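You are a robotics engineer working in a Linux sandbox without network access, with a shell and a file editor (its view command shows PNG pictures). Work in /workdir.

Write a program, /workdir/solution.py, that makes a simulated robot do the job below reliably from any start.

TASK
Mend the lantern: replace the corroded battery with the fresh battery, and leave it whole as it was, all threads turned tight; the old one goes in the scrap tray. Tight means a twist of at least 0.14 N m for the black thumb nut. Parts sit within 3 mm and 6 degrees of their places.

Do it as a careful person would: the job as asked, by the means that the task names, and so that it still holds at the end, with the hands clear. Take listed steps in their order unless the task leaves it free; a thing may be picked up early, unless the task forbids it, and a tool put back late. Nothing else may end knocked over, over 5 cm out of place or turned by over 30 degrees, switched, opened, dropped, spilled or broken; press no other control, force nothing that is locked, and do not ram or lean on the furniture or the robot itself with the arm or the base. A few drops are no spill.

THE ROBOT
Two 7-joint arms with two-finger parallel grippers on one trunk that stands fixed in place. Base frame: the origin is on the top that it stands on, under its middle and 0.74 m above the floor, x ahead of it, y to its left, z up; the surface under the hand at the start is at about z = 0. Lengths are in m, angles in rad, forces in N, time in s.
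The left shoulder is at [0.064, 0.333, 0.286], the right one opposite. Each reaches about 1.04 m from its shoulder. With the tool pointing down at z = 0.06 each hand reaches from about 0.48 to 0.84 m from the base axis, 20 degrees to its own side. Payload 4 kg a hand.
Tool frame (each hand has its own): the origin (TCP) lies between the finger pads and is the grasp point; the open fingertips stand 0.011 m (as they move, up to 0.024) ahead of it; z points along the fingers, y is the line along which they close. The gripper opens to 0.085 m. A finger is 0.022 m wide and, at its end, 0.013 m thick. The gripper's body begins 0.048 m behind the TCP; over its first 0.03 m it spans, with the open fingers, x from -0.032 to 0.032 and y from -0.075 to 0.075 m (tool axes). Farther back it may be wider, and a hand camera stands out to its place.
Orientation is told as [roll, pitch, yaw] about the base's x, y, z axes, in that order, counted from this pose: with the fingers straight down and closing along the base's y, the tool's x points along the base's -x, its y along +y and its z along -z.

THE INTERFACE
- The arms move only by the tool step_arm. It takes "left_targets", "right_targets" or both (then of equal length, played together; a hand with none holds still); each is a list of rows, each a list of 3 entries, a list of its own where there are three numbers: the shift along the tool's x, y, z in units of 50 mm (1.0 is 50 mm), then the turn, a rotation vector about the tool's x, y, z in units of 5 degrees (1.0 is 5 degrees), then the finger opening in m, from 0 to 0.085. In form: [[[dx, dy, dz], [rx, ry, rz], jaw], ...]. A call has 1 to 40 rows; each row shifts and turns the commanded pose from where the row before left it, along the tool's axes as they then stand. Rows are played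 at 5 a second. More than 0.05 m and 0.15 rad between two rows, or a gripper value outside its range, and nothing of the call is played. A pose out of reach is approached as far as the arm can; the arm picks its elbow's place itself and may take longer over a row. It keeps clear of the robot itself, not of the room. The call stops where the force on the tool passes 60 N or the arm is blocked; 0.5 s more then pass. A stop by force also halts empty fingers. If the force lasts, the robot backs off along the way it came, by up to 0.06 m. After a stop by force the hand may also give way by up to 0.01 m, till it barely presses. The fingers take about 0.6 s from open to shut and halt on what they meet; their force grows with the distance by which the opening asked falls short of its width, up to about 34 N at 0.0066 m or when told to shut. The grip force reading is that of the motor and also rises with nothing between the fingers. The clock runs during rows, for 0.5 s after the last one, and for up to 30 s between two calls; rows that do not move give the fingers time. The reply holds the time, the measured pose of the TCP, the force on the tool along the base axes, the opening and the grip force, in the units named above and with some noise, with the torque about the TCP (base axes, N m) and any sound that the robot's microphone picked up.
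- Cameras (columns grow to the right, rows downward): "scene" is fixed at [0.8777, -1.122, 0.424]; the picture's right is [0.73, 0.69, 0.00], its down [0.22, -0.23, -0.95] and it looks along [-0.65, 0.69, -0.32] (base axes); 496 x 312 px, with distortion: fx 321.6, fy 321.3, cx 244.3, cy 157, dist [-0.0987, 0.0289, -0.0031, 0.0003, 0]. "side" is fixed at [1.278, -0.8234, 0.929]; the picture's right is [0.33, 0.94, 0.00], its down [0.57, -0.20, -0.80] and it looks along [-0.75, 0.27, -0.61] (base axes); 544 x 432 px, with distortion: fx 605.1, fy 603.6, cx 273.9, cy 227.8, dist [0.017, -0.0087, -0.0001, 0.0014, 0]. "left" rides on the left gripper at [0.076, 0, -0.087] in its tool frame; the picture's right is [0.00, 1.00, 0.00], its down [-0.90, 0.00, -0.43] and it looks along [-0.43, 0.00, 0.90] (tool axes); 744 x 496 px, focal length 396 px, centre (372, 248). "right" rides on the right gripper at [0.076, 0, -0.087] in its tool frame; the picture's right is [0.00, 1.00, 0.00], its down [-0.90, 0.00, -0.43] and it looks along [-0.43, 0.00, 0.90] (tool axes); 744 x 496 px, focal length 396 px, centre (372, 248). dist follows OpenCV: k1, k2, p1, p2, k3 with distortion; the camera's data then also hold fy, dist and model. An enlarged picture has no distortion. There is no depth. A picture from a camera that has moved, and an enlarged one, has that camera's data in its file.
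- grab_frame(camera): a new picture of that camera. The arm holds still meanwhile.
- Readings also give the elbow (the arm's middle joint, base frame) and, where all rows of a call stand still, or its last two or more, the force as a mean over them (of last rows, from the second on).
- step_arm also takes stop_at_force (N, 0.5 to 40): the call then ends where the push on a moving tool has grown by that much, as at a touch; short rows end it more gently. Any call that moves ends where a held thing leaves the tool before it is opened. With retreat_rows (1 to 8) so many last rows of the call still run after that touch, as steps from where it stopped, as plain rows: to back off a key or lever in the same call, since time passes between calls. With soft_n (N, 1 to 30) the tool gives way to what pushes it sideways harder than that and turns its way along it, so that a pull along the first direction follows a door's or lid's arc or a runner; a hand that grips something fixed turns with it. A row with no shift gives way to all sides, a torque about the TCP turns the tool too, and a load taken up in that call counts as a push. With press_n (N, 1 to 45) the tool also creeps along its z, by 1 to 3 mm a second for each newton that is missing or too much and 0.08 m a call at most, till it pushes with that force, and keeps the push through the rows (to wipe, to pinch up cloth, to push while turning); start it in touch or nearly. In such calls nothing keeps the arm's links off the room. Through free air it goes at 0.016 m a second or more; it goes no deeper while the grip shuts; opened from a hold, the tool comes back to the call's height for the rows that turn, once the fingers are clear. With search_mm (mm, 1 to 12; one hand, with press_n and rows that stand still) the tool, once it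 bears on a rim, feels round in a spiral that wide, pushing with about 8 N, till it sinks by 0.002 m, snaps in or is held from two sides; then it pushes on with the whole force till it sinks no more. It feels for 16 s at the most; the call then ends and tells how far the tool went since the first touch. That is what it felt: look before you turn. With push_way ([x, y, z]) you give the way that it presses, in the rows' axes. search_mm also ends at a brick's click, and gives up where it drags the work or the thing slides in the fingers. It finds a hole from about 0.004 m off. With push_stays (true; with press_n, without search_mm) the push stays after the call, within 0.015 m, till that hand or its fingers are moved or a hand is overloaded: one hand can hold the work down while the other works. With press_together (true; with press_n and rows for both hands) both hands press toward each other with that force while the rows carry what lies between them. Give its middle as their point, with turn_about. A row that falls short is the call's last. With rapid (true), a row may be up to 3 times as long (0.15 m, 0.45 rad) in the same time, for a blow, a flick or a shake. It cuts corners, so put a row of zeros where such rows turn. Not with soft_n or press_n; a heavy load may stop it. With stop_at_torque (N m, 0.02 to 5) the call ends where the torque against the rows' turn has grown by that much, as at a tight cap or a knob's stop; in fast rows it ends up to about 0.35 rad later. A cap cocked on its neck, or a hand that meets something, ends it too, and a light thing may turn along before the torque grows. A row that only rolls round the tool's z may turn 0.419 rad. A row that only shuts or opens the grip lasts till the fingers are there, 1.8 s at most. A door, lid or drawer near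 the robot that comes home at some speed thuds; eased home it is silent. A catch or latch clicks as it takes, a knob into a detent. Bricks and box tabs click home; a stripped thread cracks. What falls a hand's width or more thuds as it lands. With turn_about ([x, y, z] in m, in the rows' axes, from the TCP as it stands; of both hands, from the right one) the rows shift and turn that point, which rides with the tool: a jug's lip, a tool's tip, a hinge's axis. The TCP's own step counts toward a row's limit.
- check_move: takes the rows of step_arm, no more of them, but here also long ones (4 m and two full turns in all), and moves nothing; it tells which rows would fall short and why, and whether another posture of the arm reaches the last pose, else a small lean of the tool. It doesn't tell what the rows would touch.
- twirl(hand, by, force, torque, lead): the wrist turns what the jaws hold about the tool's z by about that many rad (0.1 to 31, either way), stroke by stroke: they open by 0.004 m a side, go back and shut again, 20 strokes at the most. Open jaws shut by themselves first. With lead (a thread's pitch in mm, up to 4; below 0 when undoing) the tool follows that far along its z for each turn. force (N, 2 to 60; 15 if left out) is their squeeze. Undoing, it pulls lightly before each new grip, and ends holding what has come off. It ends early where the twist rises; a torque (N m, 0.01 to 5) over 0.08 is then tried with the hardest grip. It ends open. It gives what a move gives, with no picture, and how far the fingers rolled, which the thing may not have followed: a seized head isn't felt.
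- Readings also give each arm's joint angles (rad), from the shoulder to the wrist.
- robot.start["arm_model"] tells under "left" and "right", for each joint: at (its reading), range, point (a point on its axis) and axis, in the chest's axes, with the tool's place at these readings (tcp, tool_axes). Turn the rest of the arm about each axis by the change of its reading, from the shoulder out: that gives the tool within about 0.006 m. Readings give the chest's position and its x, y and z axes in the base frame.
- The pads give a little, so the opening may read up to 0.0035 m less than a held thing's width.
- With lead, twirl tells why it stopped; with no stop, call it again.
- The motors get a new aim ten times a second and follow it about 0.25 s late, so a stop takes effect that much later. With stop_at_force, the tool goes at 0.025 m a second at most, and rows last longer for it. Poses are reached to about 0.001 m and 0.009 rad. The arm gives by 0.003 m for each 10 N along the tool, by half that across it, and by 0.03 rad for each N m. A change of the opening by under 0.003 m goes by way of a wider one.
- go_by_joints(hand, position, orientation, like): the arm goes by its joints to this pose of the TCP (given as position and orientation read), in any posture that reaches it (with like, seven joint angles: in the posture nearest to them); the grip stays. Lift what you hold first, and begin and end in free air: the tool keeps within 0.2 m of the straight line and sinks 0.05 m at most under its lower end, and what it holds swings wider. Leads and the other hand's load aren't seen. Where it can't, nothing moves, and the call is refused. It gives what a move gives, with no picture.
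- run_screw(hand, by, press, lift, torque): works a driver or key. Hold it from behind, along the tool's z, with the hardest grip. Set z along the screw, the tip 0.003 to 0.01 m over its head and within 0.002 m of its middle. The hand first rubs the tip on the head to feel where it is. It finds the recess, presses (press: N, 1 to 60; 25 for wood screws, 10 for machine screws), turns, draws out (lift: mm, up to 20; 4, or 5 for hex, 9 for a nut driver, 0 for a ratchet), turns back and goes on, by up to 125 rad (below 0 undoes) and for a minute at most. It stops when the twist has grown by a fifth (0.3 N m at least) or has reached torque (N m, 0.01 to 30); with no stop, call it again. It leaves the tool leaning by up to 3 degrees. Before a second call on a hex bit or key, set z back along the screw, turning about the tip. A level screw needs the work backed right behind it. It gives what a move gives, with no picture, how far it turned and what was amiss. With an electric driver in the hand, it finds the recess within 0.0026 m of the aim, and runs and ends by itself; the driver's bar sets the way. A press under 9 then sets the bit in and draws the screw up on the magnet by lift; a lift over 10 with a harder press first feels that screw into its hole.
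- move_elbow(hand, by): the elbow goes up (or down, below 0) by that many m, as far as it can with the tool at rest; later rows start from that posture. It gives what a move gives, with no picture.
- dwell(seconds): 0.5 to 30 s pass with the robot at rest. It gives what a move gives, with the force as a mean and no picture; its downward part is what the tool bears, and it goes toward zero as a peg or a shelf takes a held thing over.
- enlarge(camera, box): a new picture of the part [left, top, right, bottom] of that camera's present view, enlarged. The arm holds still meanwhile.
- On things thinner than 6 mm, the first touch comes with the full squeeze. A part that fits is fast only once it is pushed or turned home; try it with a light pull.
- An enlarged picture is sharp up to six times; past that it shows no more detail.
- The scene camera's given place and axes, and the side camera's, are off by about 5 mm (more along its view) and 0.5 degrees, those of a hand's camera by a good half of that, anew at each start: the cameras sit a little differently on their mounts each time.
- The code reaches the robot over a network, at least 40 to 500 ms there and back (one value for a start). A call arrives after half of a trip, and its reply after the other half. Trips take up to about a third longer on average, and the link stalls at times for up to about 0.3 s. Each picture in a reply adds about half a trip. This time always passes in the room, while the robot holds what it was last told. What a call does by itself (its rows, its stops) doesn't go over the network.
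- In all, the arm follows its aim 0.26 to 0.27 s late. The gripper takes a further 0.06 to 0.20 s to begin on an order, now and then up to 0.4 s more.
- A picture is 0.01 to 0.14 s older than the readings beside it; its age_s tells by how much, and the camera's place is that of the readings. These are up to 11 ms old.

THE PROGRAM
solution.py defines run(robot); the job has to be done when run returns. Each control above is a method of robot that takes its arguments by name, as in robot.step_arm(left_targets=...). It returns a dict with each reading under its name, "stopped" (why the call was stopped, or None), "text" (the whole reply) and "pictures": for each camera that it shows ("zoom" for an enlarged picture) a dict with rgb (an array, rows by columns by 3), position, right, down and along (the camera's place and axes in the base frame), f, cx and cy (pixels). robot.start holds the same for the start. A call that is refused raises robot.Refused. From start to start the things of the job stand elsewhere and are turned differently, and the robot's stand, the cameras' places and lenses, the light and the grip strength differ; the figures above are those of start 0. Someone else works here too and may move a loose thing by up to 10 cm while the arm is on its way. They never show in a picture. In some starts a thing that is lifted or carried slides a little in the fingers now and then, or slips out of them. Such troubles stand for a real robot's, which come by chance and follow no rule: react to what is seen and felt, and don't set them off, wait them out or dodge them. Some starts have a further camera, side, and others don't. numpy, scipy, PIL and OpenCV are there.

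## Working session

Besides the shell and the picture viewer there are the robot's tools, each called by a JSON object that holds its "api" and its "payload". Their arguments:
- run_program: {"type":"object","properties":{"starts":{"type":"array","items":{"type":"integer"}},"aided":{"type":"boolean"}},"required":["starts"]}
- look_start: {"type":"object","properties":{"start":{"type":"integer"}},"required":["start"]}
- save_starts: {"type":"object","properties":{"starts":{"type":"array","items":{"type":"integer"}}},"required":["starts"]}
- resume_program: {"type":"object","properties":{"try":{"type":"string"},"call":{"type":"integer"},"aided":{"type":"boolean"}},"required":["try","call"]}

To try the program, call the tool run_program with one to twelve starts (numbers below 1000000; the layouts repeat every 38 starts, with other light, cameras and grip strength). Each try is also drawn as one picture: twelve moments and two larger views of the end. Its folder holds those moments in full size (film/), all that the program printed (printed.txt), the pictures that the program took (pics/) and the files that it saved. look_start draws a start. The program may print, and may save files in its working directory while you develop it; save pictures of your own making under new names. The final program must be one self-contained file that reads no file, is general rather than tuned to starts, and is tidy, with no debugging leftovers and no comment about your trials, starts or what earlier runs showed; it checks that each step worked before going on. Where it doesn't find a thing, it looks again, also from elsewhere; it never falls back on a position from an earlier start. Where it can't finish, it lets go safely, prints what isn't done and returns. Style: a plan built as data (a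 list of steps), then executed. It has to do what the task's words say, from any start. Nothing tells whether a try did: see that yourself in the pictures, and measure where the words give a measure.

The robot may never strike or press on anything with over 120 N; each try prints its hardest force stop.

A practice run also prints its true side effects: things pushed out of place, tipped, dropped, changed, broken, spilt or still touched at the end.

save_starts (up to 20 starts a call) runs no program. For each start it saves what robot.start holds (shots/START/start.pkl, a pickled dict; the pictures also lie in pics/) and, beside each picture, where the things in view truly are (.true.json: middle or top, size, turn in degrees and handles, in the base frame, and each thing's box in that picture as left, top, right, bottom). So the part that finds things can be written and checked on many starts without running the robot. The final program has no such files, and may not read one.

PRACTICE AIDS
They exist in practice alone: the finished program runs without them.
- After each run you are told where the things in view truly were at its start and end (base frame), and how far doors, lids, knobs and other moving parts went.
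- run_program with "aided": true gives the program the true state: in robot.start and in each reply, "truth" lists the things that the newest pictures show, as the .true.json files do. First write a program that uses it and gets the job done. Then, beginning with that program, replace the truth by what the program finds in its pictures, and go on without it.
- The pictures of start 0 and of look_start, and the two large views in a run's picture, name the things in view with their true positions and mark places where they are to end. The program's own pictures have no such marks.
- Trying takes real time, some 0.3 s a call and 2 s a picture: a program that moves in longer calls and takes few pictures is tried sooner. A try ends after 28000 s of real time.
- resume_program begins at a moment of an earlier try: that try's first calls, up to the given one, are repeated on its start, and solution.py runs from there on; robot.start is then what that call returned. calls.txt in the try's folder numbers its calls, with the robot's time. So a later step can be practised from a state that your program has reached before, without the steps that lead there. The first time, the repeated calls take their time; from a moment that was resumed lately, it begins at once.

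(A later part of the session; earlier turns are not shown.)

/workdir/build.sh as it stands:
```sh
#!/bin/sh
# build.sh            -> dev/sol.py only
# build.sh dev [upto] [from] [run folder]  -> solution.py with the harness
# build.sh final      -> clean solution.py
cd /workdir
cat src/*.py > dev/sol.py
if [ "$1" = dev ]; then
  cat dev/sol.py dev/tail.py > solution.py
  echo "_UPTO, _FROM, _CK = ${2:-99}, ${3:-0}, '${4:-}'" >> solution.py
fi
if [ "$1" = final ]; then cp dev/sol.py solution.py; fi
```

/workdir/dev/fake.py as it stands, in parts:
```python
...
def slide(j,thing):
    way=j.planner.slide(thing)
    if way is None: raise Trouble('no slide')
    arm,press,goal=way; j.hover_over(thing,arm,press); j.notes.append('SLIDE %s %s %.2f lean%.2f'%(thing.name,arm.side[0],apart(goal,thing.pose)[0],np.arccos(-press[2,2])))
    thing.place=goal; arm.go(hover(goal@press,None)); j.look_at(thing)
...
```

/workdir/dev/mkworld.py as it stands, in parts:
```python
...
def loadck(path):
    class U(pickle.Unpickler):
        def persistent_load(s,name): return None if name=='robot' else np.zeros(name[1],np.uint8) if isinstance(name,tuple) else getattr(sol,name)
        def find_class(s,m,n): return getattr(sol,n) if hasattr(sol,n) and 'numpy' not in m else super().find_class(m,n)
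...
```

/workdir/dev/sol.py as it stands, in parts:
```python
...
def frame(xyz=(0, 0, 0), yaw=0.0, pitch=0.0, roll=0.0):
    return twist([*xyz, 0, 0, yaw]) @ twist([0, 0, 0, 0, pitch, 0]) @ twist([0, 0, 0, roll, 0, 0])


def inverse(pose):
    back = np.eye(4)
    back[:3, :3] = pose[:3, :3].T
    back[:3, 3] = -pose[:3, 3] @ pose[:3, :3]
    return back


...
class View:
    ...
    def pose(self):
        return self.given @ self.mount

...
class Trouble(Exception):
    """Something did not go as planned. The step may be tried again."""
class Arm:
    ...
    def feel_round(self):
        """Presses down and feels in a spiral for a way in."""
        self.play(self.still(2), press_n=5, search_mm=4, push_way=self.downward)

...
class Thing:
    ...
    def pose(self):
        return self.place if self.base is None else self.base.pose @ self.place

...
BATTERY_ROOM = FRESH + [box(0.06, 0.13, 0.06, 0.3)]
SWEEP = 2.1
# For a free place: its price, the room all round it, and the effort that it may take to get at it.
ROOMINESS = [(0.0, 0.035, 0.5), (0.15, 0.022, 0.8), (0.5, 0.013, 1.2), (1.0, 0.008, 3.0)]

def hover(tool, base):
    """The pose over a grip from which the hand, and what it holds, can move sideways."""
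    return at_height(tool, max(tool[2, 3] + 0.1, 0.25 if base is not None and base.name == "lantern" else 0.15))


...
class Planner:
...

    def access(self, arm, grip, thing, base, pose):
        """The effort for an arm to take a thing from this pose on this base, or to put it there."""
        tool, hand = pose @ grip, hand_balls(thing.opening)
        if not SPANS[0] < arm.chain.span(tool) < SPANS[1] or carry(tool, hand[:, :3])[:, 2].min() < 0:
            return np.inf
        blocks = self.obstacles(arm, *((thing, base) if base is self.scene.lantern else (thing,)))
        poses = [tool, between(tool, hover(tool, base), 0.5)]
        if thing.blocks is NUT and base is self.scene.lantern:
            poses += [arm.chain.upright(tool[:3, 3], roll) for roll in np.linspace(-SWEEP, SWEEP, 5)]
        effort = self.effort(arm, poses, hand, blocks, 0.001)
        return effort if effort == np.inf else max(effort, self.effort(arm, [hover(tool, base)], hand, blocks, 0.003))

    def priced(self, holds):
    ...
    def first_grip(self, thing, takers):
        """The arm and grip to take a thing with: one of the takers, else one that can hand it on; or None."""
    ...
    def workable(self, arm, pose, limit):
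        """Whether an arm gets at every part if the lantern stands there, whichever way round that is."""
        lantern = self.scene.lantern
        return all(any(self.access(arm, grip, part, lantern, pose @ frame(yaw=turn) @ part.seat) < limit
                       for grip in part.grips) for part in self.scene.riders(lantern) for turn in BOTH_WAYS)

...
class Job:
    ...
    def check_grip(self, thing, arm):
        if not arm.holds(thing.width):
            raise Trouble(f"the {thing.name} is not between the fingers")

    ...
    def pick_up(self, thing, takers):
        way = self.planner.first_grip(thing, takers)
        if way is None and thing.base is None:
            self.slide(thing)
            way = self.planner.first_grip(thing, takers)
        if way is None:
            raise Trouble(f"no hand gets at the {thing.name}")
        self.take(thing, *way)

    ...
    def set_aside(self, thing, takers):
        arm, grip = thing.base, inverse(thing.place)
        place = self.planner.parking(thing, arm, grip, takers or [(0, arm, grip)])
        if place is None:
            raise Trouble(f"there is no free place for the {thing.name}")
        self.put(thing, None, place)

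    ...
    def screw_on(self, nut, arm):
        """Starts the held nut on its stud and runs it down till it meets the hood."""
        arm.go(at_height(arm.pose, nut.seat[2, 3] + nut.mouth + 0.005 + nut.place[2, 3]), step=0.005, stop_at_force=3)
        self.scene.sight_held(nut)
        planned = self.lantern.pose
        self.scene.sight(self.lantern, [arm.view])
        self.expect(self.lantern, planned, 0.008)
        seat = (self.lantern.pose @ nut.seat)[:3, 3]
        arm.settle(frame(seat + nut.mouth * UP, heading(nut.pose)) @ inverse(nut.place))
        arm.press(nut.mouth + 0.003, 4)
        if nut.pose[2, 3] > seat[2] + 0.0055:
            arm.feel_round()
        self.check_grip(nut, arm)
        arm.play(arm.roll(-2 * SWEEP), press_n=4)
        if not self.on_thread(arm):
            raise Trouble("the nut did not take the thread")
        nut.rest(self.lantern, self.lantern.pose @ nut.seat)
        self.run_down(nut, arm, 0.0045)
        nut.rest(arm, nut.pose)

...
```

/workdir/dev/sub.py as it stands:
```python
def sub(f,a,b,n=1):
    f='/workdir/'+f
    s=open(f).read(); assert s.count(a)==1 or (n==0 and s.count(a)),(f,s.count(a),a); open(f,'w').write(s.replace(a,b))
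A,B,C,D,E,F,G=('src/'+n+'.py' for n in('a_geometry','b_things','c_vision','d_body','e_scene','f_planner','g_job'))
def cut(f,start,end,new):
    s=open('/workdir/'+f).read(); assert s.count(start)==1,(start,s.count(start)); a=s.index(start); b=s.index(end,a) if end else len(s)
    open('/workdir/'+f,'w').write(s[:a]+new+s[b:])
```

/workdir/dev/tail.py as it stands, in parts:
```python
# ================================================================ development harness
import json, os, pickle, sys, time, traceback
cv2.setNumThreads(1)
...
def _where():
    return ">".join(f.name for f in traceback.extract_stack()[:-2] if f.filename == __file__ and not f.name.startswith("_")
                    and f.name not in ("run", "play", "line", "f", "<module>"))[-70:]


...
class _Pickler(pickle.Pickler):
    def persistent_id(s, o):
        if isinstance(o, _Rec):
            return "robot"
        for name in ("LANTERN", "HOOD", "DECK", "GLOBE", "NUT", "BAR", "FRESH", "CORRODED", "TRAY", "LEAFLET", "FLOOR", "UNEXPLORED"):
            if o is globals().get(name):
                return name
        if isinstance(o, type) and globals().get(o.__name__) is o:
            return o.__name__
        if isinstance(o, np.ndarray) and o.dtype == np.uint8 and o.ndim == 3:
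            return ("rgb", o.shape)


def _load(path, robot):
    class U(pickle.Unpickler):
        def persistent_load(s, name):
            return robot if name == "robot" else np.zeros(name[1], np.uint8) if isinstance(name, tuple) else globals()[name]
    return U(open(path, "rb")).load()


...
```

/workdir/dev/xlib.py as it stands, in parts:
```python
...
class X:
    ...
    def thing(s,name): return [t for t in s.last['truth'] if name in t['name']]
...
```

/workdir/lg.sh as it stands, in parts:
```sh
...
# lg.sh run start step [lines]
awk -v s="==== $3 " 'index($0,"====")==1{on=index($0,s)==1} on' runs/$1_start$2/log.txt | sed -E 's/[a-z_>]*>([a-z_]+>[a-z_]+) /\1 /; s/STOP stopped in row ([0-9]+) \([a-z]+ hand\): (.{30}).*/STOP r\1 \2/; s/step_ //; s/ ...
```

```bash
cd /workdir; cat runs/027_start20/printed.txt; sed -n '/==== 12/,$p' runs/027_start20/log.txt | sed 's/attempt>//' | cut -c1-170 | head -60; grep -c "screw_on>feel_round" runs/027*/log.txt | tr '\n' ' '; grep -c "insert>feel_round" runs/027*/log.txt | tr '\n' ' '
```

```text
To find the things on it: the fresh battery is not to be seen.
To put in the fresh battery: the fingers do not get round the fresh battery.
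To put in the fresh battery: the fresh battery has moved.
To put in the fresh battery: no hand gets at the fresh battery.
To put in the fresh battery: no hand gets at the fresh battery.
To put in the fresh battery: no hand gets at the fresh battery.
To put in the fresh battery: no hand gets at the fresh battery.
To put in the fresh battery: no hand gets at the fresh battery.
To put in the fresh battery: no hand gets at the fresh battery.
Not done: put in the fresh battery; put back the bar; put back the deck; put back the globe; put back the hood; screw on the second nut; screw on the first nut; tighten the first nut; tighten the second nut; return the lantern to its place; take the hands away.
sim 1168 real 1644 cpu 118 calls 358 pics 77
==== 12 put in the fresh battery (call 314)
 315 t1060 go_by r put_in>bring>look_at><genexpr>>close_views>travel>move>swing (0.3078 -0.5434 0.2165) y2.42 w0.0451 F(-0.2 0.3 -0.6)
 316 t1063 go_by r put_in>bring>look_at><genexpr>>close_views>travel>move>swing (0.3883 -0.2578 0.2670) y2.65 w0.0451 F(-0.6 0.4 0.1)
 317 t1067 go_by r put_in>bring>look_at><genexpr>>close_views>travel>move>swing (0.2001 -0.0227 0.3200) y2.88 w0.0451 F(-0.3 -0.3 1.0)
 318 t1069 go_by r put_in>bring>look_at><genexpr>>close_views>travel>move>swing (0.2007 -0.0236 0.1872) y2.88 w0.0451 F(-0.8 0.5 0.3)
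 319 t1069 grab_ r put_in>bring>look_at><genexpr>>close_views>view pic67
       sight lantern good 56/67 doubt 0.2 ERR(1.4 0.1 0.0) -0.2F tilt 0/0.0
 320 t1073 go_by r tempt>put_in>bring>pick_up>take>reach_for>hover_over>travel>move>swing (0.3385 -0.2379 0.2997) y2.08 w0.0451 F(0.5 -0.1 -0.1)
 321 t1076 go_by r tempt>put_in>bring>pick_up>take>reach_for>hover_over>travel>move>swing (0.2451 -0.4297 0.4005) y1.28 w0.0451 F(0.1 0.6 -0.5)
 322 t1081 go_by r tempt>put_in>bring>pick_up>take>reach_for>hover_over>travel>move>swing (0.2033 -0.4070 0.1502) y1.28 w0.0451 F(0.5 -0.9 0.2)
 323 t1081 grab_ r put_in>bring>pick_up>take>reach_for>hover_over>view pic68
       sight fresh battery good 69/82 doubt 0.4 ERR(-0.2 0.6 -0.0) -0.6 tilt 0/0.0
 324 t1083 step_ r put_in>bring>pick_up>take>reach_for>grip (0.2033 -0.4070 0.1503) y1.28 w0.0567 F(0.2 0.2 -0.0)
 325 t1087 step_ r put_in>bring>pick_up>take>reach_for (0.2069 -0.4019 0.0854) y1.28 w0.0567 F(-0.3 0.7 0.2)
 326 t1087 grab_ r put_in>bring>pick_up>take>reach_for>view pic69
       search fresh battery None 
       sight fresh battery BAD 3/92 doubt 1.5 ERR(-19.2 64.6 -0.0) 1.4 tilt 0/0.0
!!!! TROUBLE the fingers do not get round the fresh battery [('put_in', 1708), ('bring', 1559), ('pick_up', 1486), ('take', 1439), ('reach_for', 1424)]
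 327 t1092 step_ r recover>lift_clear (0.2067 -0.4017 0.1516) y1.28 w0.0567 F(-0.1 0.2 -0.4)
==== 12 put in the fresh battery (call 327)
 328 t1094 step_ r put_in>bring>look_at><genexpr>>close_views>travel>move>grip (0.2067 -0.4017 0.1514) y1.28 w0.0446 F(0.0 0.0 0.3)
 329 t1097 go_by r put_in>bring>look_at><genexpr>>close_views>travel>move>swing (0.2775 -0.3164 0.1605) y-2.88 w0.0446 F(-0.4 -0.1 0.1)
 330 t1101 go_by r put_in>bring>look_at><genexpr>>close_views>travel>move>swing (0.2691 -0.0939 0.2195) y-0.90 w0.0446 F(0.4 0.2 -0.6)
 331 t1102 go_by r put_in>bring>look_at><genexpr>>close_views>travel>move>swing (0.2694 -0.0938 0.1878) y-0.90 w0.0446 F(0.2 -0.3 0.9)
 332 t1102 grab_ r put_in>bring>look_at><genexpr>>close_views>view pic70
       sight lantern good 62/66 doubt 0.1 ERR(0.5 -0.0 0.0) -0.5F tilt 0/0.0
 333 t1107 go_by r tempt>put_in>bring>pick_up>take>reach_for>hover_over>travel>move>swing (0.2703 -0.3186 0.1829) y-2.92 w0.0446 F(-0.4 -0.4 0.2)
 334 t1110 go_by r tempt>put_in>bring>pick_up>take>reach_for>hover_over>travel>move>swing (0.2073 -0.4023 0.2198) y1.28 w0.0446 F(-0.1 0.7 -0.1)
 335 t1112 go_by r tempt>put_in>bring>pick_up>take>reach_for>hover_over>travel>move>swing (0.2071 -0.4018 0.1500) y1.29 w0.0446 F(-0.2 1.5 -1.5)
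 336 t1112 grab_ r put_in>bring>pick_up>take>reach_for>hover_over>view pic71
       search fresh battery good 18/34 doubt 1.0 ERR(120.7 129.6 0.0) 37.6 tilt 0/0.0
       sight fresh battery good 18/34 doubt 1.0 ERR(120.7 129.6 0.0) 37.6 tilt 0/0.0
!!!! TROUBLE the fresh battery has moved [('put_in', 1708), ('bring', 1559), ('pick_up', 1486), ('take', 1439), ('reach_for', 1417), ('hover_over', 1413), ('expect', 1403
==== 12 put in the fresh battery (call 336)
 337 t1117 go_by r put_in>bring>look_at><genexpr>>close_views>travel>move>swing (0.2780 -0.3158 0.1600) y-2.88 w0.0446 F(0.4 -0.2 0.2) cpu1.1
 338 t1121 go_by r put_in>bring>look_at><genexpr>>close_views>travel>move>swing (0.2680 -0.0939 0.2202) y-0.89 w0.0446 F(-0.9 -0.3 0.4)
 339 t1122 go_by r put_in>bring>look_at><genexpr>>close_views>travel>move>swing (0.2683 -0.0936 0.1880) y-0.90 w0.0446 F(-0.1 0.8 -0.1)
 340 t1122 grab_ r put_in>bring>look_at><genexpr>>close_views>view pic72
       sight lantern good 66/69 doubt 0.2 ERR(0.6 0.3 0.0) -0.5F tilt 0/0.0
!!!! TROUBLE no hand gets at the fresh battery [('put_in', 1708), ('bring', 1559), ('pick_up', 1482), ('slide', 1464)]
 341 t1127 step_ r recover>lift_clear (0.2686 -0.0945 0.2489) y-0.90 w0.0446 F(0.0 0.3 0.3)
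==== 12 put in the fresh battery (call 341)
 342 t1129 go_by r put_in>bring>look_at><genexpr>>close_views>travel>move>swing (0.2691 -0.0935 0.1880) y-0.90 w0.0446 F(1.1 -0.4 -0.3)
 343 t1129 grab_ r put_in>bring>look_at><genexpr>>close_views>view pic73
       sight lantern good 66/69 doubt 0.1 ERR(0.5 0.4 0.0) -0.4F tilt 0/0.0
!!!! TROUBLE no hand gets at the fresh battery [('put_in', 1708), ('bring', 1559), ('pick_up', 1482), ('slide', 1464)]
 344 t1133 step_ r recover>lift_clear (0.2684 -0.0942 0.2516) y-0.90 w0.0446 F(1.0 1.0 -0.2)
==== 12 put in the fresh battery (call 344)
 345 t1136 go_by r put_in>bring>look_at><genexpr>>close_views>travel>move>swing (0.2686 -0.0930 0.1879) y-0.90 w0.0446 F(-0.2 0.6 -0.4)
 346 t1136 grab_ r put_in>bring>look_at><genexpr>>close_views>view pic74
       sight lantern good 68/70 doubt 0.1 ERR(0.5 0.3 0.0) -0.4F tilt 0/0.0
!!!! TROUBLE no hand gets at the fresh battery [('put_in', 1708), ('bring', 1559), ('pick_up', 1482), ('slide', 1464)]
 347 t1140 step_ r recover>lift_clear (0.2690 -0.0930 0.2515) y-0.90 w0.0446 F(-1.3 -0.8 -0.6)
==== 12 put in the fresh battery (call 347)
 348 t1142 go_by r put_in>bring>look_at><genexpr>>close_views>travel>move>swing (0.2681 -0.0935 0.1877) y-0.90 w0.0446 F(0.1 0.1 -0.4)
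 349 t1142 grab_ r put_in>bring>look_at><genexpr>>close_views>view pic75
       sight lantern good 66/69 doubt 0.1 ERR(0.5 0.3 0.0) -0.4F tilt 0/0.0
!!!! TROUBLE no hand gets at the fresh battery [('put_in', 1708), ('bring', 1559), ('pick_up', 1482), ('slide', 1464)]
 350 t1146 step_ r recover>lift_clear (0.2682 -0.0932 0.2499) y-0.90 w0.0446 F(0.5 -0.4 1.0)
==== 12 put in the fresh battery (call 350)
runs/027_start11/log.txt:1 runs/027_start14/log.txt:2 runs/027_start16/log.txt:2 runs/027_start17/log.txt:1 runs/027_start19/log.txt:0 runs/027_start20/log.txt:0 runs/027_start24/log.txt:2 runs/027_start27/log.txt:0 runs/027_start29/log.txt:0 runs/027_start30/log.txt:2 runs/027_start31/log.txt:2 runs/027_start32/log.txt:0 runs/027_start11/log.txt:0 runs/027_start14/log.txt:2 runs/027_start16/log.txt:1 runs/027_start17/log.txt:0 runs/027_start19/log.txt:0 runs/027_start20/log.txt:0 runs/027_start24/log.txt:0 runs/027_start27/log.txt:0 runs/027_start29/log.txt:0 runs/027_start30/log.txt:2 runs/027_start31/log.txt:1 runs/027_start32/log.txt:1 
```

```bash
cd /workdir; for s in 17 27 19 32; do echo == $s; cat runs/027_start$s/printed.txt; grep -B7 "TROUBLE" runs/027_start$s/log.txt | grep -v "step_\|go_by" | sed 's/attempt>//' | cut -c1-150; done
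```

```text
== 17
To put in the fresh battery: the fresh battery has moved.
To put in the fresh battery: the fresh battery has moved.
The lantern is mended.
sim 1905 real 2667 cpu 105 calls 621 pics 136
 287 t956 grab_ r put_in>bring>look_at><genexpr>>close_views>view pic61
       sight lantern good 69/70 doubt 0.2 ERR(0.5 0.0 0.0) 0.3 tilt 0/0.0
 290 t965 grab_ r put_in>bring>pick_up>take>reach_for>hover_over>view pic62
       search fresh battery good 43/46 doubt 0.3 ERR(15.5 7.2 -0.0) 0.1F tilt 0/0.0
       sight fresh battery good 43/46 doubt 0.3 ERR(15.5 7.2 -0.0) 0.1F tilt 0/0.0
!!!! TROUBLE the fresh battery has moved [('put_in', 1708), ('bring', 1559), ('pick_up', 1486), ('take', 1439), ('reach_for', 1417), ('hover_over', 14
--
 293 t974 grab_ r put_in>bring>look_at><genexpr>>close_views>view pic63
       sight lantern good 68/70 doubt 0.2 ERR(0.7 -0.3 0.0) 0.3 tilt 0/0.0
 296 t982 grab_ r put_in>bring>pick_up>take>reach_for>hover_over>view pic64
       search fresh battery good 70/82 doubt 0.3 ERR(-0.6 0.1 -0.0) 0.1 tilt 0/0.0
       sight fresh battery good 70/82 doubt 0.3 ERR(-0.6 0.1 -0.0) 0.1 tilt 0/0.0
!!!! TROUBLE the fresh battery has moved [('put_in', 1708), ('bring', 1559), ('pick_up', 1486), ('take', 1439), ('reach_for', 1417), ('hover_over', 14
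== 27
To put in the fresh battery: the fresh battery has moved.
The lantern is mended.
sim 1810 real 2653 cpu 109 calls 622 pics 136
 294 t921 grab_ r put_in>bring>pick_up>take>reach_for>view pic63
       search fresh battery good 58/104 doubt 0.1 ERR(-0.6 -0.5 -0.0) 0.3 tilt 0/0.0
       sight fresh battery good 58/104 doubt 0.1 ERR(-0.6 -0.5 -0.0) 0.3 tilt 0/0.0
 296 t925 grab_ r put_in>bring>pick_up>take>reach_for>view pic64
       search fresh battery good 25/48 doubt 1.1 ERR(1.2 -7.3 -0.0) 0.2 tilt 0/0.0
       sight fresh battery good 25/48 doubt 1.1 ERR(1.2 -7.3 -0.0) 0.2 tilt 0/0.0
!!!! TROUBLE the fresh battery has moved [('put_in', 1708), ('bring', 1559), ('pick_up', 1486), ('take', 1439), ('reach_for', 1425), ('expect', 1403)]
== 19
To put in the fresh battery: the fresh battery has moved.
The lantern is mended.
sim 1796 real 2493 cpu 99 calls 612 pics 126
 328 t991 grab_ r put_in>bring>look_at><genexpr>>close_views>view pic62
       sight lantern good 65/70 doubt 0.2 ERR(0.4 -0.3 0.0) -0.2 tilt 0/0.0
 330 t995 grab_ r put_in>bring>pick_up>slide>hover_over>view pic63
       search fresh battery good 55/86 doubt 0.2 ERR(0.5 -5.8 -0.0) -0.0 tilt 0/0.0
       sight fresh battery good 55/86 doubt 0.2 ERR(0.5 -5.8 -0.0) -0.0 tilt 0/0.0
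!!!! TROUBLE the fresh battery has moved [('put_in', 1708), ('bring', 1559), ('pick_up', 1482), ('slide', 1466), ('hover_over', 1413), ('expect', 1403
== 32
To put in the fresh battery: the fresh battery has moved.
The lantern is mended.
sim 2176 real 2963 cpu 116 calls 701 pics 140
       search fresh battery good 92/92 doubt 0.1 ERR(-1.4 1.4 -0.0) 0.5 tilt 0/0.0
       sight fresh battery good 92/92 doubt 0.1 ERR(-1.4 1.4 -0.0) 0.5 tilt 0/0.0
 364 t1168 grab_ l put_in>bring>pick_up>take>reach_for>view pic66
       search fresh battery good 61/78 doubt 0.1 ERR(-1.9 3.3 0.0) 0.2 tilt 0/0.0
       sight fresh battery good 61/78 doubt 0.1 ERR(-1.9 3.3 0.0) 0.2 tilt 0/0.0
!!!! TROUBLE the fresh battery has moved [('put_in', 1708), ('bring', 1559), ('pick_up', 1486), ('take', 1439), ('reach_for', 1425), ('expect', 1403)]
```

```bash
cd /workdir; ls -la runs/027_start30/ck17.pkl runs/027_start11/ | head -30; for s in 11 14 16 17 24 30 31 19 27 29 32; do echo == $s; grep "screw_on>press\|screw_on>feel\|screw_on (" runs/027_start$s/log.txt | sed 's/attempt>//; s/put_in>bring>put>//; s/stopped in row//' | cut -c1-150; done
```

```text
-rw-r--r-- 1 agent agent 4185727 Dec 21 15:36 runs/027_start30/ck17.pkl

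runs/027_start11/:
total 78760
drwxr-xr-x  2 agent agent    4096 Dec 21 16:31 .
drwxr-xr-x 77 agent agent    4096 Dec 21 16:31 ..
-rw-r--r--  1 agent agent   15079 Jan  1  1970 calls.txt
-rw-r--r--  1 agent agent   65673 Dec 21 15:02 ck00.pkl
-rw-r--r--  1 agent agent 1206735 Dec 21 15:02 ck01.pkl
-rw-r--r--  1 agent agent 3067076 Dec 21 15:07 ck02.pkl
-rw-r--r--  1 agent agent 3439339 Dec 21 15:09 ck03.pkl
-rw-r--r--  1 agent agent 3439494 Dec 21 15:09 ck04.pkl
-rw-r--r--  1 agent agent 3439649 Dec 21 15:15 ck05.pkl
-rw-r--r--  1 agent agent 3439959 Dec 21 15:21 ck06.pkl
-rw-r--r--  1 agent agent 3440269 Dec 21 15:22 ck07.pkl
-rw-r--r--  1 agent agent 3440579 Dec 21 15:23 ck08.pkl
-rw-r--r--  1 agent agent 3440889 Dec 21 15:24 ck09.pkl
-rw-r--r--  1 agent agent 3441044 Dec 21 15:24 ck10.pkl
-rw-r--r--  1 agent agent 3441354 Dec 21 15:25 ck11.pkl
-rw-r--r--  1 agent agent 3441668 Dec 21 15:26 ck12.pkl
-rw-r--r--  1 agent agent 3441831 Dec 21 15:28 ck13.pkl
-rw-r--r--  1 agent agent 3441835 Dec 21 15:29 ck14.pkl
-rw-r--r--  1 agent agent 3441839 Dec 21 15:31 ck15.pkl
-rw-r--r--  1 agent agent 3441843 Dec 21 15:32 ck16.pkl
-rw-r--r--  1 agent agent 3441847 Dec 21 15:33 ck17.pkl
-rw-r--r--  1 agent agent 3441851 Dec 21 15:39 ck18.pkl
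-rw-r--r--  1 agent agent 3441855 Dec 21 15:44 ck19.pkl
-rw-r--r--  1 agent agent 3441855 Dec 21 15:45 ck20.pkl
-rw-r--r--  1 agent agent 3441855 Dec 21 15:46 ck21.pkl
-rw-r--r--  1 agent agent 3441855 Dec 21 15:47 ck22.pkl
== 11
 543 t1440 step_ r screw_on>press (0.1292 -0.0448 0.1835) y0.29 w0.0212 F(0.1 -1.2 2.3)
 544 t1443 step_ r screw_on>press (0.1292 -0.0447 0.1835) y0.29 w0.0212 F(0.1 -1.5 4.3)
 545 t1460 step_ r screw_on>feel_round (0.1289 -0.0447 0.1833) y0.28 w0.0212 F(-0.3 -0.0 5.0) | the right tool went since the first touch: [-0.0003, 0
 546 t1467 step_ r screw_on (0.1283 -0.0444 0.1827) y2.37 w0.0212 F(1.1 -3.2 4.0)
 589 t1661 step_ r screw_on>press (0.2547 -0.0443 0.1842) y-0.07 w0.0218 F(-0.2 -0.2 2.0)
 590 t1663 step_ r screw_on>press (0.2547 -0.0443 0.1842) y-0.07 w0.0218 F(0.0 -0.6 3.9)
 591 t1671 step_ r screw_on (0.2546 -0.0439 0.1833) y2.01 w0.0218 F(-0.8 -1.2 6.4)
== 14
 536 t1473 step_ r screw_on>press (0.2345 -0.6139 0.1871) y-2.06 w0.0215 F(-0.2 0.6 2.9)
 537 t1476 step_ r screw_on>press (0.2344 -0.6139 0.1871) y-2.06 w0.0215 F(-0.2 0.3 3.6)
 538 t1493 step_ r screw_on>feel_round (0.2351 -0.6210 0.1846) y-2.06 w0.0212 F(-0.3 -0.3 4.8) | the right tool went since the first touch: [0.0007, -
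 539 t1500 step_ r screw_on (0.2334 -0.6205 0.1840) y0.02 w0.0212 F(-1.2 -1.7 2.8)
 584 t1698 step_ r screw_on>press (0.2131 -0.4950 0.1858) y-1.86 w0.0216 F(-0.5 0.3 2.7)
 585 t1701 step_ r screw_on>press (0.2133 -0.4951 0.1858) y-1.87 w0.0216 F(-0.6 0.5 3.9)
 586 t1718 step_ r screw_on>feel_round (0.2184 -0.4938 0.1831) y-1.86 w0.0216 F(-0.3 0.3 4.9) | the right tool went since the first touch: [0.0053, 0.
 587 t1725 step_ r screw_on (0.2205 -0.4961 0.1824) y0.22 w0.0213 F(2.6 1.9 6.2)
== 16
 602 t1612 step_ l screw_on>press (0.0974 -0.1607 0.1866) y-2.54 w0.0214 F(-0.1 0.8 2.8)
 603 t1615 step_ l screw_on>press (0.0974 -0.1609 0.1866) y-2.54 w0.0214 F(-0.2 0.6 3.7)
 604 t1632 step_ l screw_on>feel_round (0.1061 -0.1629 0.1841) y-2.54 w0.0214 F(-0.2 0.5 4.9) | the left tool went since the first touch: [0.0089, -0.
 605 t1639 step_ l screw_on (0.1049 -0.1624 0.1834) y-0.45 w0.0214 F(-1.7 2.7 4.1)
 652 t1839 step_ l screw_on>press (0.2086 -0.2391 0.1857) y-2.36 w0.0213 F(-0.1 0.4 2.9)
 653 t1842 step_ l screw_on>press (0.2086 -0.2392 0.1857) y-2.36 w0.0213 F(0.2 0.5 4.1)
 654 t1858 step_ l screw_on>feel_round (0.2074 -0.2389 0.1830) y-2.36 w0.0213 F(0.2 -0.0 4.8) | the left tool went since the first touch: [-0.0013, 0.
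 655 t1866 step_ l screw_on (0.2079 -0.2385 0.1825) y-0.27 w0.0213 F(2.4 -1.8 4.7)
== 17
 497 t1425 step_ r screw_on>press (0.2187 -0.1742 0.1841) y-0.27 w0.0220 F(-1.2 -0.8 1.9)
 498 t1428 step_ r screw_on>press (0.2188 -0.1741 0.1841) y-0.27 w0.0220 F(-2.1 -1.2 3.7)
 499 t1436 step_ r screw_on (0.2194 -0.1739 0.1834) y1.81 w0.0220 F(-0.7 0.2 3.4)
 542 t1624 step_ r screw_on>press (0.3039 -0.0781 0.1855) y-0.24 w0.0220 F(-0.5 -0.4 2.7)
 543 t1627 step_ r screw_on>press (0.3041 -0.0780 0.1855) y-0.24 w0.0220 F(-0.8 -0.6 4.1)
 544 t1644 step_ r screw_on>feel_round (0.3071 -0.0797 0.1826) y-0.25 w0.0220 F(0.5 -0.0 4.7) | the right tool went since the first touch: [0.0029, -0
 545 t1651 step_ r screw_on (0.3065 -0.0810 0.1819) y1.84 w0.0220 F(2.6 2.0 1.2)
== 24
 480 t1284 step_ r screw_on>press (0.1357 -0.0429 0.1834) y0.27 w0.0216 F(0.3 -1.1 2.2)
 481 t1287 step_ r screw_on>press (0.1357 -0.0428 0.1834) y0.27 w0.0216 F(0.5 -1.5 3.9)
 482 t1304 step_ r screw_on>feel_round (0.1350 -0.0434 0.1832) y0.26 w0.0216 F(-0.3 -0.4 5.0) | the right tool went since the first touch: [-0.0008, -
 483 t1311 step_ r screw_on (0.1348 -0.0421 0.1823) y2.36 w0.0216 F(-2.7 1.1 3.3)
 528 t1506 step_ r screw_on>press (0.2341 0.0386 0.1828) y0.08 w0.0221 F(-0.4 -0.5 2.3)
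 529 t1508 step_ r screw_on>press (0.2341 0.0386 0.1828) y0.08 w0.0221 F(-0.5 -0.7 3.6)
 530 t1525 step_ r screw_on>feel_round (0.2340 0.0383 0.1824) y0.07 w0.0221 F(0.3 -0.2 4.8) | the right tool went since the first touch: [0.0, -0.0003
 531 t1532 step_ r screw_on (0.2329 0.0381 0.1818) y2.17 w0.0221 F(1.7 2.2 4.2)
== 30
 610 t1566 step_ l screw_on>press (0.1216 -0.1537 0.1869) y-2.49 w0.0213 F(-0.1 0.9 3.0)
 611 t1569 step_ l screw_on>press (0.1217 -0.1539 0.1869) y-2.49 w0.0213 F(-0.2 0.7 4.1)
 612 t1585 step_ l screw_on>feel_round (0.1157 -0.1514 0.1842) y-2.49 w0.0213 F(-0.2 0.4 4.8) | the left tool went since the first touch: [-0.0059, 0.
 613 t1593 step_ l screw_on (0.1141 -0.1493 0.1837) y-0.41 w0.0213 F(-1.6 2.1 4.1)
 670 t1802 step_ l screw_on>press (0.2054 -0.2426 0.1858) y-2.36 w0.0219 F(-0.2 0.8 3.0)
 671 t1804 step_ l screw_on>press (0.2055 -0.2429 0.1858) y-2.36 w0.0219 F(-0.3 0.9 4.0)
 672 t1810 step_ l screw_on>feel_round (0.2024 -0.2461 0.1809) y-2.36 w0.0219 F(-0.1 0.5 4.5) STOP  2 (left hand): it sank and bears again, or is held
 673 t1818 step_ l screw_on (0.2042 -0.2480 0.1807) y-0.28 w0.0219 F(2.5 -3.2 4.3)
== 31
 462 t1245 step_ r screw_on>press (0.1930 -0.0957 0.1865) y0.00 w0.0217 F(-0.1 -0.4 2.3)
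 463 t1248 step_ r screw_on>press (0.1930 -0.0958 0.1865) y0.00 w0.0217 F(-0.1 -0.2 3.9)
 464 t1265 step_ r screw_on>feel_round (0.1911 -0.0944 0.1841) y0.00 w0.0217 F(-0.3 -0.1 4.9) | the right tool went since the first touch: [-0.0021, 0
 465 t1272 step_ r screw_on (0.1924 -0.0952 0.1836) y2.09 w0.0217 F(-0.6 0.1 4.3)
 509 t1460 step_ r screw_on>press (0.2936 -0.1702 0.1864) y-0.45 w0.0216 F(-0.5 -0.1 2.8)
 510 t1463 step_ r screw_on>press (0.2937 -0.1705 0.1864) y-0.45 w0.0216 F(-0.3 0.2 3.8)
 511 t1479 step_ r screw_on>feel_round (0.2908 -0.1701 0.1838) y-0.45 w0.0209 F(0.1 -0.6 5.0) | the right tool went since the first touch: [-0.0029, 0
 512 t1487 step_ r screw_on (0.2921 -0.1690 0.1835) y1.64 w0.0209 F(-0.8 1.1 4.4)
== 19
 499 t1368 step_ r screw_on>press (0.1973 0.0297 0.1835) y0.17 w0.0220 F(-0.2 -0.1 1.9)
 500 t1371 step_ r screw_on>press (0.1973 0.0297 0.1835) y0.17 w0.0220 F(-0.3 -0.6 3.9)
 501 t1378 step_ r screw_on (0.1972 0.0305 0.1831) y2.25 w0.0220 F(-0.7 -1.5 6.5)
 547 t1575 step_ r screw_on>press (0.2003 0.1566 0.1827) y0.24 w0.0218 F(-0.2 0.9 2.0)
 548 t1578 step_ r screw_on>press (0.2003 0.1566 0.1827) y0.24 w0.0218 F(-0.4 1.6 4.0)
 549 t1585 step_ r screw_on (0.2001 0.1574 0.1821) y2.32 w0.0218 F(-1.2 1.6 3.7)
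== 27
 497 t1349 step_ r screw_on>press (0.3272 -0.2768 0.1835) y-0.85 w0.0214 F(0.0 -0.1 1.6)
 498 t1352 step_ r screw_on>press (0.3273 -0.2767 0.1834) y-0.85 w0.0214 F(-0.5 -0.4 4.0)
 499 t1359 step_ r screw_on (0.3272 -0.2765 0.1828) y1.24 w0.0214 F(-0.1 0.1 3.6)
 542 t1547 step_ r screw_on>press (0.4335 -0.3467 0.1838) y-1.09 w0.0219 F(0.0 -0.1 1.9)
 543 t1550 step_ r screw_on>press (0.4335 -0.3467 0.1838) y-1.09 w0.0219 F(-0.4 0.3 4.2)
 544 t1557 step_ r screw_on (0.4343 -0.3462 0.1832) y0.99 w0.0219 F(-0.3 -0.1 3.6)
== 29
 510 t1333 step_ r screw_on>press (0.2782 -0.3531 0.1843) y-1.15 w0.0212 F(0.0 0.1 1.6)
 511 t1336 step_ r screw_on>press (0.2782 -0.3531 0.1843) y-1.15 w0.0212 F(-0.3 -0.0 3.7)
 512 t1343 step_ r screw_on (0.2781 -0.3524 0.1839) y0.94 w0.0212 F(0.2 3.5 3.7)
 564 t1547 step_ r screw_on>press (0.3914 -0.4098 0.1833) y-1.28 w0.0209 F(-0.3 -1.3 2.6)
 565 t1550 step_ r screw_on>press (0.3915 -0.4098 0.1833) y-1.28 w0.0209 F(-0.9 -1.1 4.1)
 566 t1557 step_ r screw_on (0.3919 -0.4094 0.1829) y0.81 w0.0209 F(-0.6 -0.1 3.9)
== 32
 588 t1698 step_ l screw_on>press (0.1115 -0.0768 0.1833) y-2.49 w0.0219 F(-1.0 1.0 2.0)
 589 t1701 step_ l screw_on>press (0.1115 -0.0768 0.1833) y-2.49 w0.0219 F(-0.4 0.9 3.7)
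 590 t1708 step_ l screw_on (0.1122 -0.0780 0.1827) y-0.40 w0.0219 F(1.6 0.6 5.3)
 632 t1914 step_ l screw_on>press (0.1867 -0.1798 0.1853) y-2.37 w0.0217 F(0.0 0.3 2.0)
 633 t1917 step_ l screw_on>press (0.1868 -0.1801 0.1852) y-2.37 w0.0210 F(-0.3 0.9 3.9)
 634 t1924 step_ l screw_on (0.1880 -0.1813 0.1826) y-0.29 w0.0210 F(1.3 -3.6 5.0)
```

```bash
cd /workdir/dev; cat > t2.py <<'E'
from sub import *
sub(F,'''    def access(self, arm, grip, thing, base, pose):
        """The effort for an arm to take a thing from this pose on this base, or to put it there."""
''','''    def access(self, arm, grip, thing, base, pose, spare=0.0):
        """The effort for an arm to take a thing from this pose on this base, or to put it there."""
''')
sub(F,'''        effort = self.effort(arm, poses, hand, blocks, 0.001)
        return effort if effort == np.inf else max(effort, self.effort(arm, [hover(tool, base)], hand, blocks, 0.003))
''','''        effort = self.effort(arm, poses, hand, blocks, 0.001 + spare)
        if effort < np.inf:
            effort = max(effort, self.effort(arm, [hover(tool, base)], hand, blocks, 0.003 + spare))
        return effort
''')
sub(F,'''        """Whether an arm gets at every part if the lantern stands there, whichever way round that is."""
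        lantern = self.scene.lantern
        return all(any(self.access(arm, grip, part, lantern, pose @ frame(yaw=turn) @ part.seat) < limit
''','''        """Whether an arm gets at every part if the lantern stands there, either way round, and creeps a little."""
        lantern = self.scene.lantern
        return all(any(self.access(arm, grip, part, lantern, pose @ frame(yaw=turn) @ part.seat, CREEP) < limit
''')
sub(F,'''SWEEP = 2.1
''','''SWEEP = 2.1
CREEP = 0.014
''')
sub(G,'''        way = self.planner.first_grip(thing, takers)
        if way is None and thing.base is None:
            self.slide(thing)
            way = self.planner.first_grip(thing, takers)
        if way is None:
''','''        way = self.planner.first_grip(thing, takers)
        for remedy in (self.look_at, self.slide) if thing.base is None else (self.look_at,):
            if way is None:
                remedy(thing)
                way = self.planner.first_grip(thing, takers)
        if way is None:
''')
sub(G,'''        arm, grip = thing.base, inverse(thing.place)
        place = self.planner.parking''','''        arm, grip = thing.base, inverse(thing.gripped)
        place = self.planner.parking''')
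sub(G,'''        if nut.pose[2, 3] > seat[2] + 0.0055:
            arm.feel_round()
        self.check_grip(nut, arm)
''','''        landed = nut.pose[2, 3]
        if landed > seat[2] + 0.0055:
            arm.feel_round()
        self.check_grip(nut, arm)
        if nut.pose[2, 3] < landed - 0.004:
            raise Trouble("the nut went down beside its stud")
''')
sub('dev/tail.py','''            return ("rgb", o.shape)
''','''            return ("rgb", o.shape)
        if isinstance(o, np.ndarray) and o.dtype == bool and o.ndim == 2 and o.size > 1e5:
            return ("blank", o.shape, zlib.compress(o.tobytes()))
''')
sub('dev/tail.py','import json, os, pickle, sys, time, traceback','import json, os, pickle, sys, time, traceback, zlib')
sub('dev/tail.py','''        def persistent_load(s, name):
''','''        def persistent_load(s, name):
            if name[0] == "blank":
                return np.frombuffer(zlib.decompress(name[2]), bool).reshape(name[1])
''')
sub('dev/tail.py','''f.name not in ("run", "play", "line", "f", "<module>"))''','''f.name not in ("run", "attempt", "play", "line", "f", "<module>", "<genexpr>"))''')
sub('dev/mkworld.py','''        def persistent_load(s,name): return None''','''        def persistent_load(s,name): return np.frombuffer(__import__('zlib').decompress(name[2]),bool).reshape(name[1]) if name[0]=='blank' else None''')
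E
python t2.py; cd ..; ./build.sh; cat dev/fk.sh; cd dev; time python fake.py "list(range(38))" 4 2>&1 | cut -c1-150
```

```text
#!/bin/sh
cd /workdir/dev; SEED=$1 python -u fake.py "$2" 99 2>&1 | sed 's/fi>r se>r ho>r gl>r de>r ba>r/R/; s/fi>l se>l ho>l gl>l de>l ba>l/L/; s/ back0.000.0.00//; s/cal4 //g; s/pics [0-9]* //' | cut -c1-200
0 OK t=165 pics 21 cpu 7 5 cal4 W=r d0.06 r0.28 cal4 
1 OK t=168 pics 21 cpu 7 5 cal4 W=r d0.08 r0.28 cal4 
3 OK t=105 pics 14 cpu 6 5 W=l d0.00 r0.32 cal4 
2 OK t=102 pics 14 cpu 7 5 W=r d0.00 r0.30 cal4 
4 OK t=167 pics 21 cpu 7 5 cal4 W=r d0.09 r0.28 cal4 
6 OK t=177 pics 22 cpu 8 6 cal4 lean0.35 W=r d0.12 r0.28 cal4 
5 OK t=182 pics 21 cpu 21 5 cal4 W=r d0.32 r0.54 cal4 
7 OK t=170 pics 21 cpu 8 5 cal4 W=r d0.08 r0.28 cal4 
8 OK t=166 pics 21 cpu 8 5 cal4 W=r d0.06 r0.28 cal4 
9 OK t=179 pics 21 cpu 7 5 cal4 lean0.35 W=r d0.29 r0.28 cal4 
10 OK t=170 pics 21 cpu 8 5 cal4 lean0.35 W=r d0.12 r0.27 cal4 
11 OK t=185 pics 21 cpu 9 5 cal4 W=r d0.03 r0.32 cal4 
13 OK t=169 pics 21 cpu 7 5 cal4 lean0.35 W=r d0.08 r0.27 cal4 
12 OK t=183 pics 21 cpu 10 5 cal4 W=r d0.06 r0.28 cal4 
15 OK t=167 pics 21 cpu 8 5 cal4 W=r d0.06 r0.27 cal4 
14 OK t=202 pics 21 cpu 9 5 cal4 W=r d0.34 r0.27 cal4 
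17 OK t=188 pics 21 cpu 7 5 cal4 W=r d0.07 r0.27 cal4 
16 OK t=178 pics 21 cpu 12 5 cal4 lean0.35 W=r d0.18 r0.28 cal4 
18 OK t=169 pics 21 cpu 7 5 cal4 W=r d0.08 r0.27 cal4 
19 OK t=130 pics 14 cpu 7 5 W=r d0.00 r0.45 cal4 
20 OK t=163 pics 21 cpu 7 5 cal4 lean0.35 W=r d0.10 r0.28 cal4 
22 OK t=174 pics 21 cpu 7 5 cal4 lean0.35 W=r d0.13 r0.27 cal4 
21 OK t=192 pics 21 cpu 10 5 cal4 W=r d0.31 r0.48 cal4 
23 OK t=131 pics 14 cpu 7 5 W=l d0.00 r0.43 cal4 
24 OK t=116 pics 14 cpu 7 5 W=r d0.00 r0.35 cal4 
26 OK t=130 pics 14 cpu 6 5 W=r d0.00 r0.41 cal4 
25 OK t=215 pics 21 cpu 8 5 cal4 lean0.30 W=l d0.03 r0.50 cal4 
27 OK t=189 pics 21 cpu 7 5 cal4 lean0.60 W=r d0.30 r0.40 cal4 
29 OK t=171 pics 22 cpu 7 6 cal4 W=r d0.06 r0.28 cal4 
28 OK t=182 pics 21 cpu 14 5 cal4 lean0.30 W=l d0.06 r0.54 cal4 
30 OK t=180 pics 21 cpu 9 5 cal4 lean0.60 W=l d0.06 r0.53 cal4 
32 OK t=196 pics 21 cpu 7 5 cal4 W=l d0.00 r0.47 cal4 
   31 find the things on it : the fresh battery is not to be seen
31 OK t=254 pics 26 cpu 16 10 cal4 lean0.60 W=r d0.14 r0.28 cal4 
34 OK t=227 pics 21 cpu 8 5 cal4 lean0.30 W=r d0.04 r0.47 cal4 
33 OK t=203 pics 21 cpu 11 5 cal4 lean0.60 W=l d0.14 r0.53 cal4 
35 OK t=195 pics 22 cpu 8 6 cal4 lean0.35 W=r d0.10 r0.28 cal4 
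36 OK t=187 pics 22 cpu 8 6 cal4 W=r d0.04 r0.29 cal4 
37 OK t=170 pics 21 cpu 6 5 cal4 W=r d0.14 r0.28 cal4 
real	2m49.167s
user	5m27.676s
sys	0m0.435s
```

```bash
cd /workdir; ./build.sh dev; rm -rf dev/src_e8; cp -r src dev/src_e8; rm -f runs/02[0-6]*/ck*.pkl; df -h . | tail -1
```

```text
/dev/vda        252G  2.8G   79G   4% /
```

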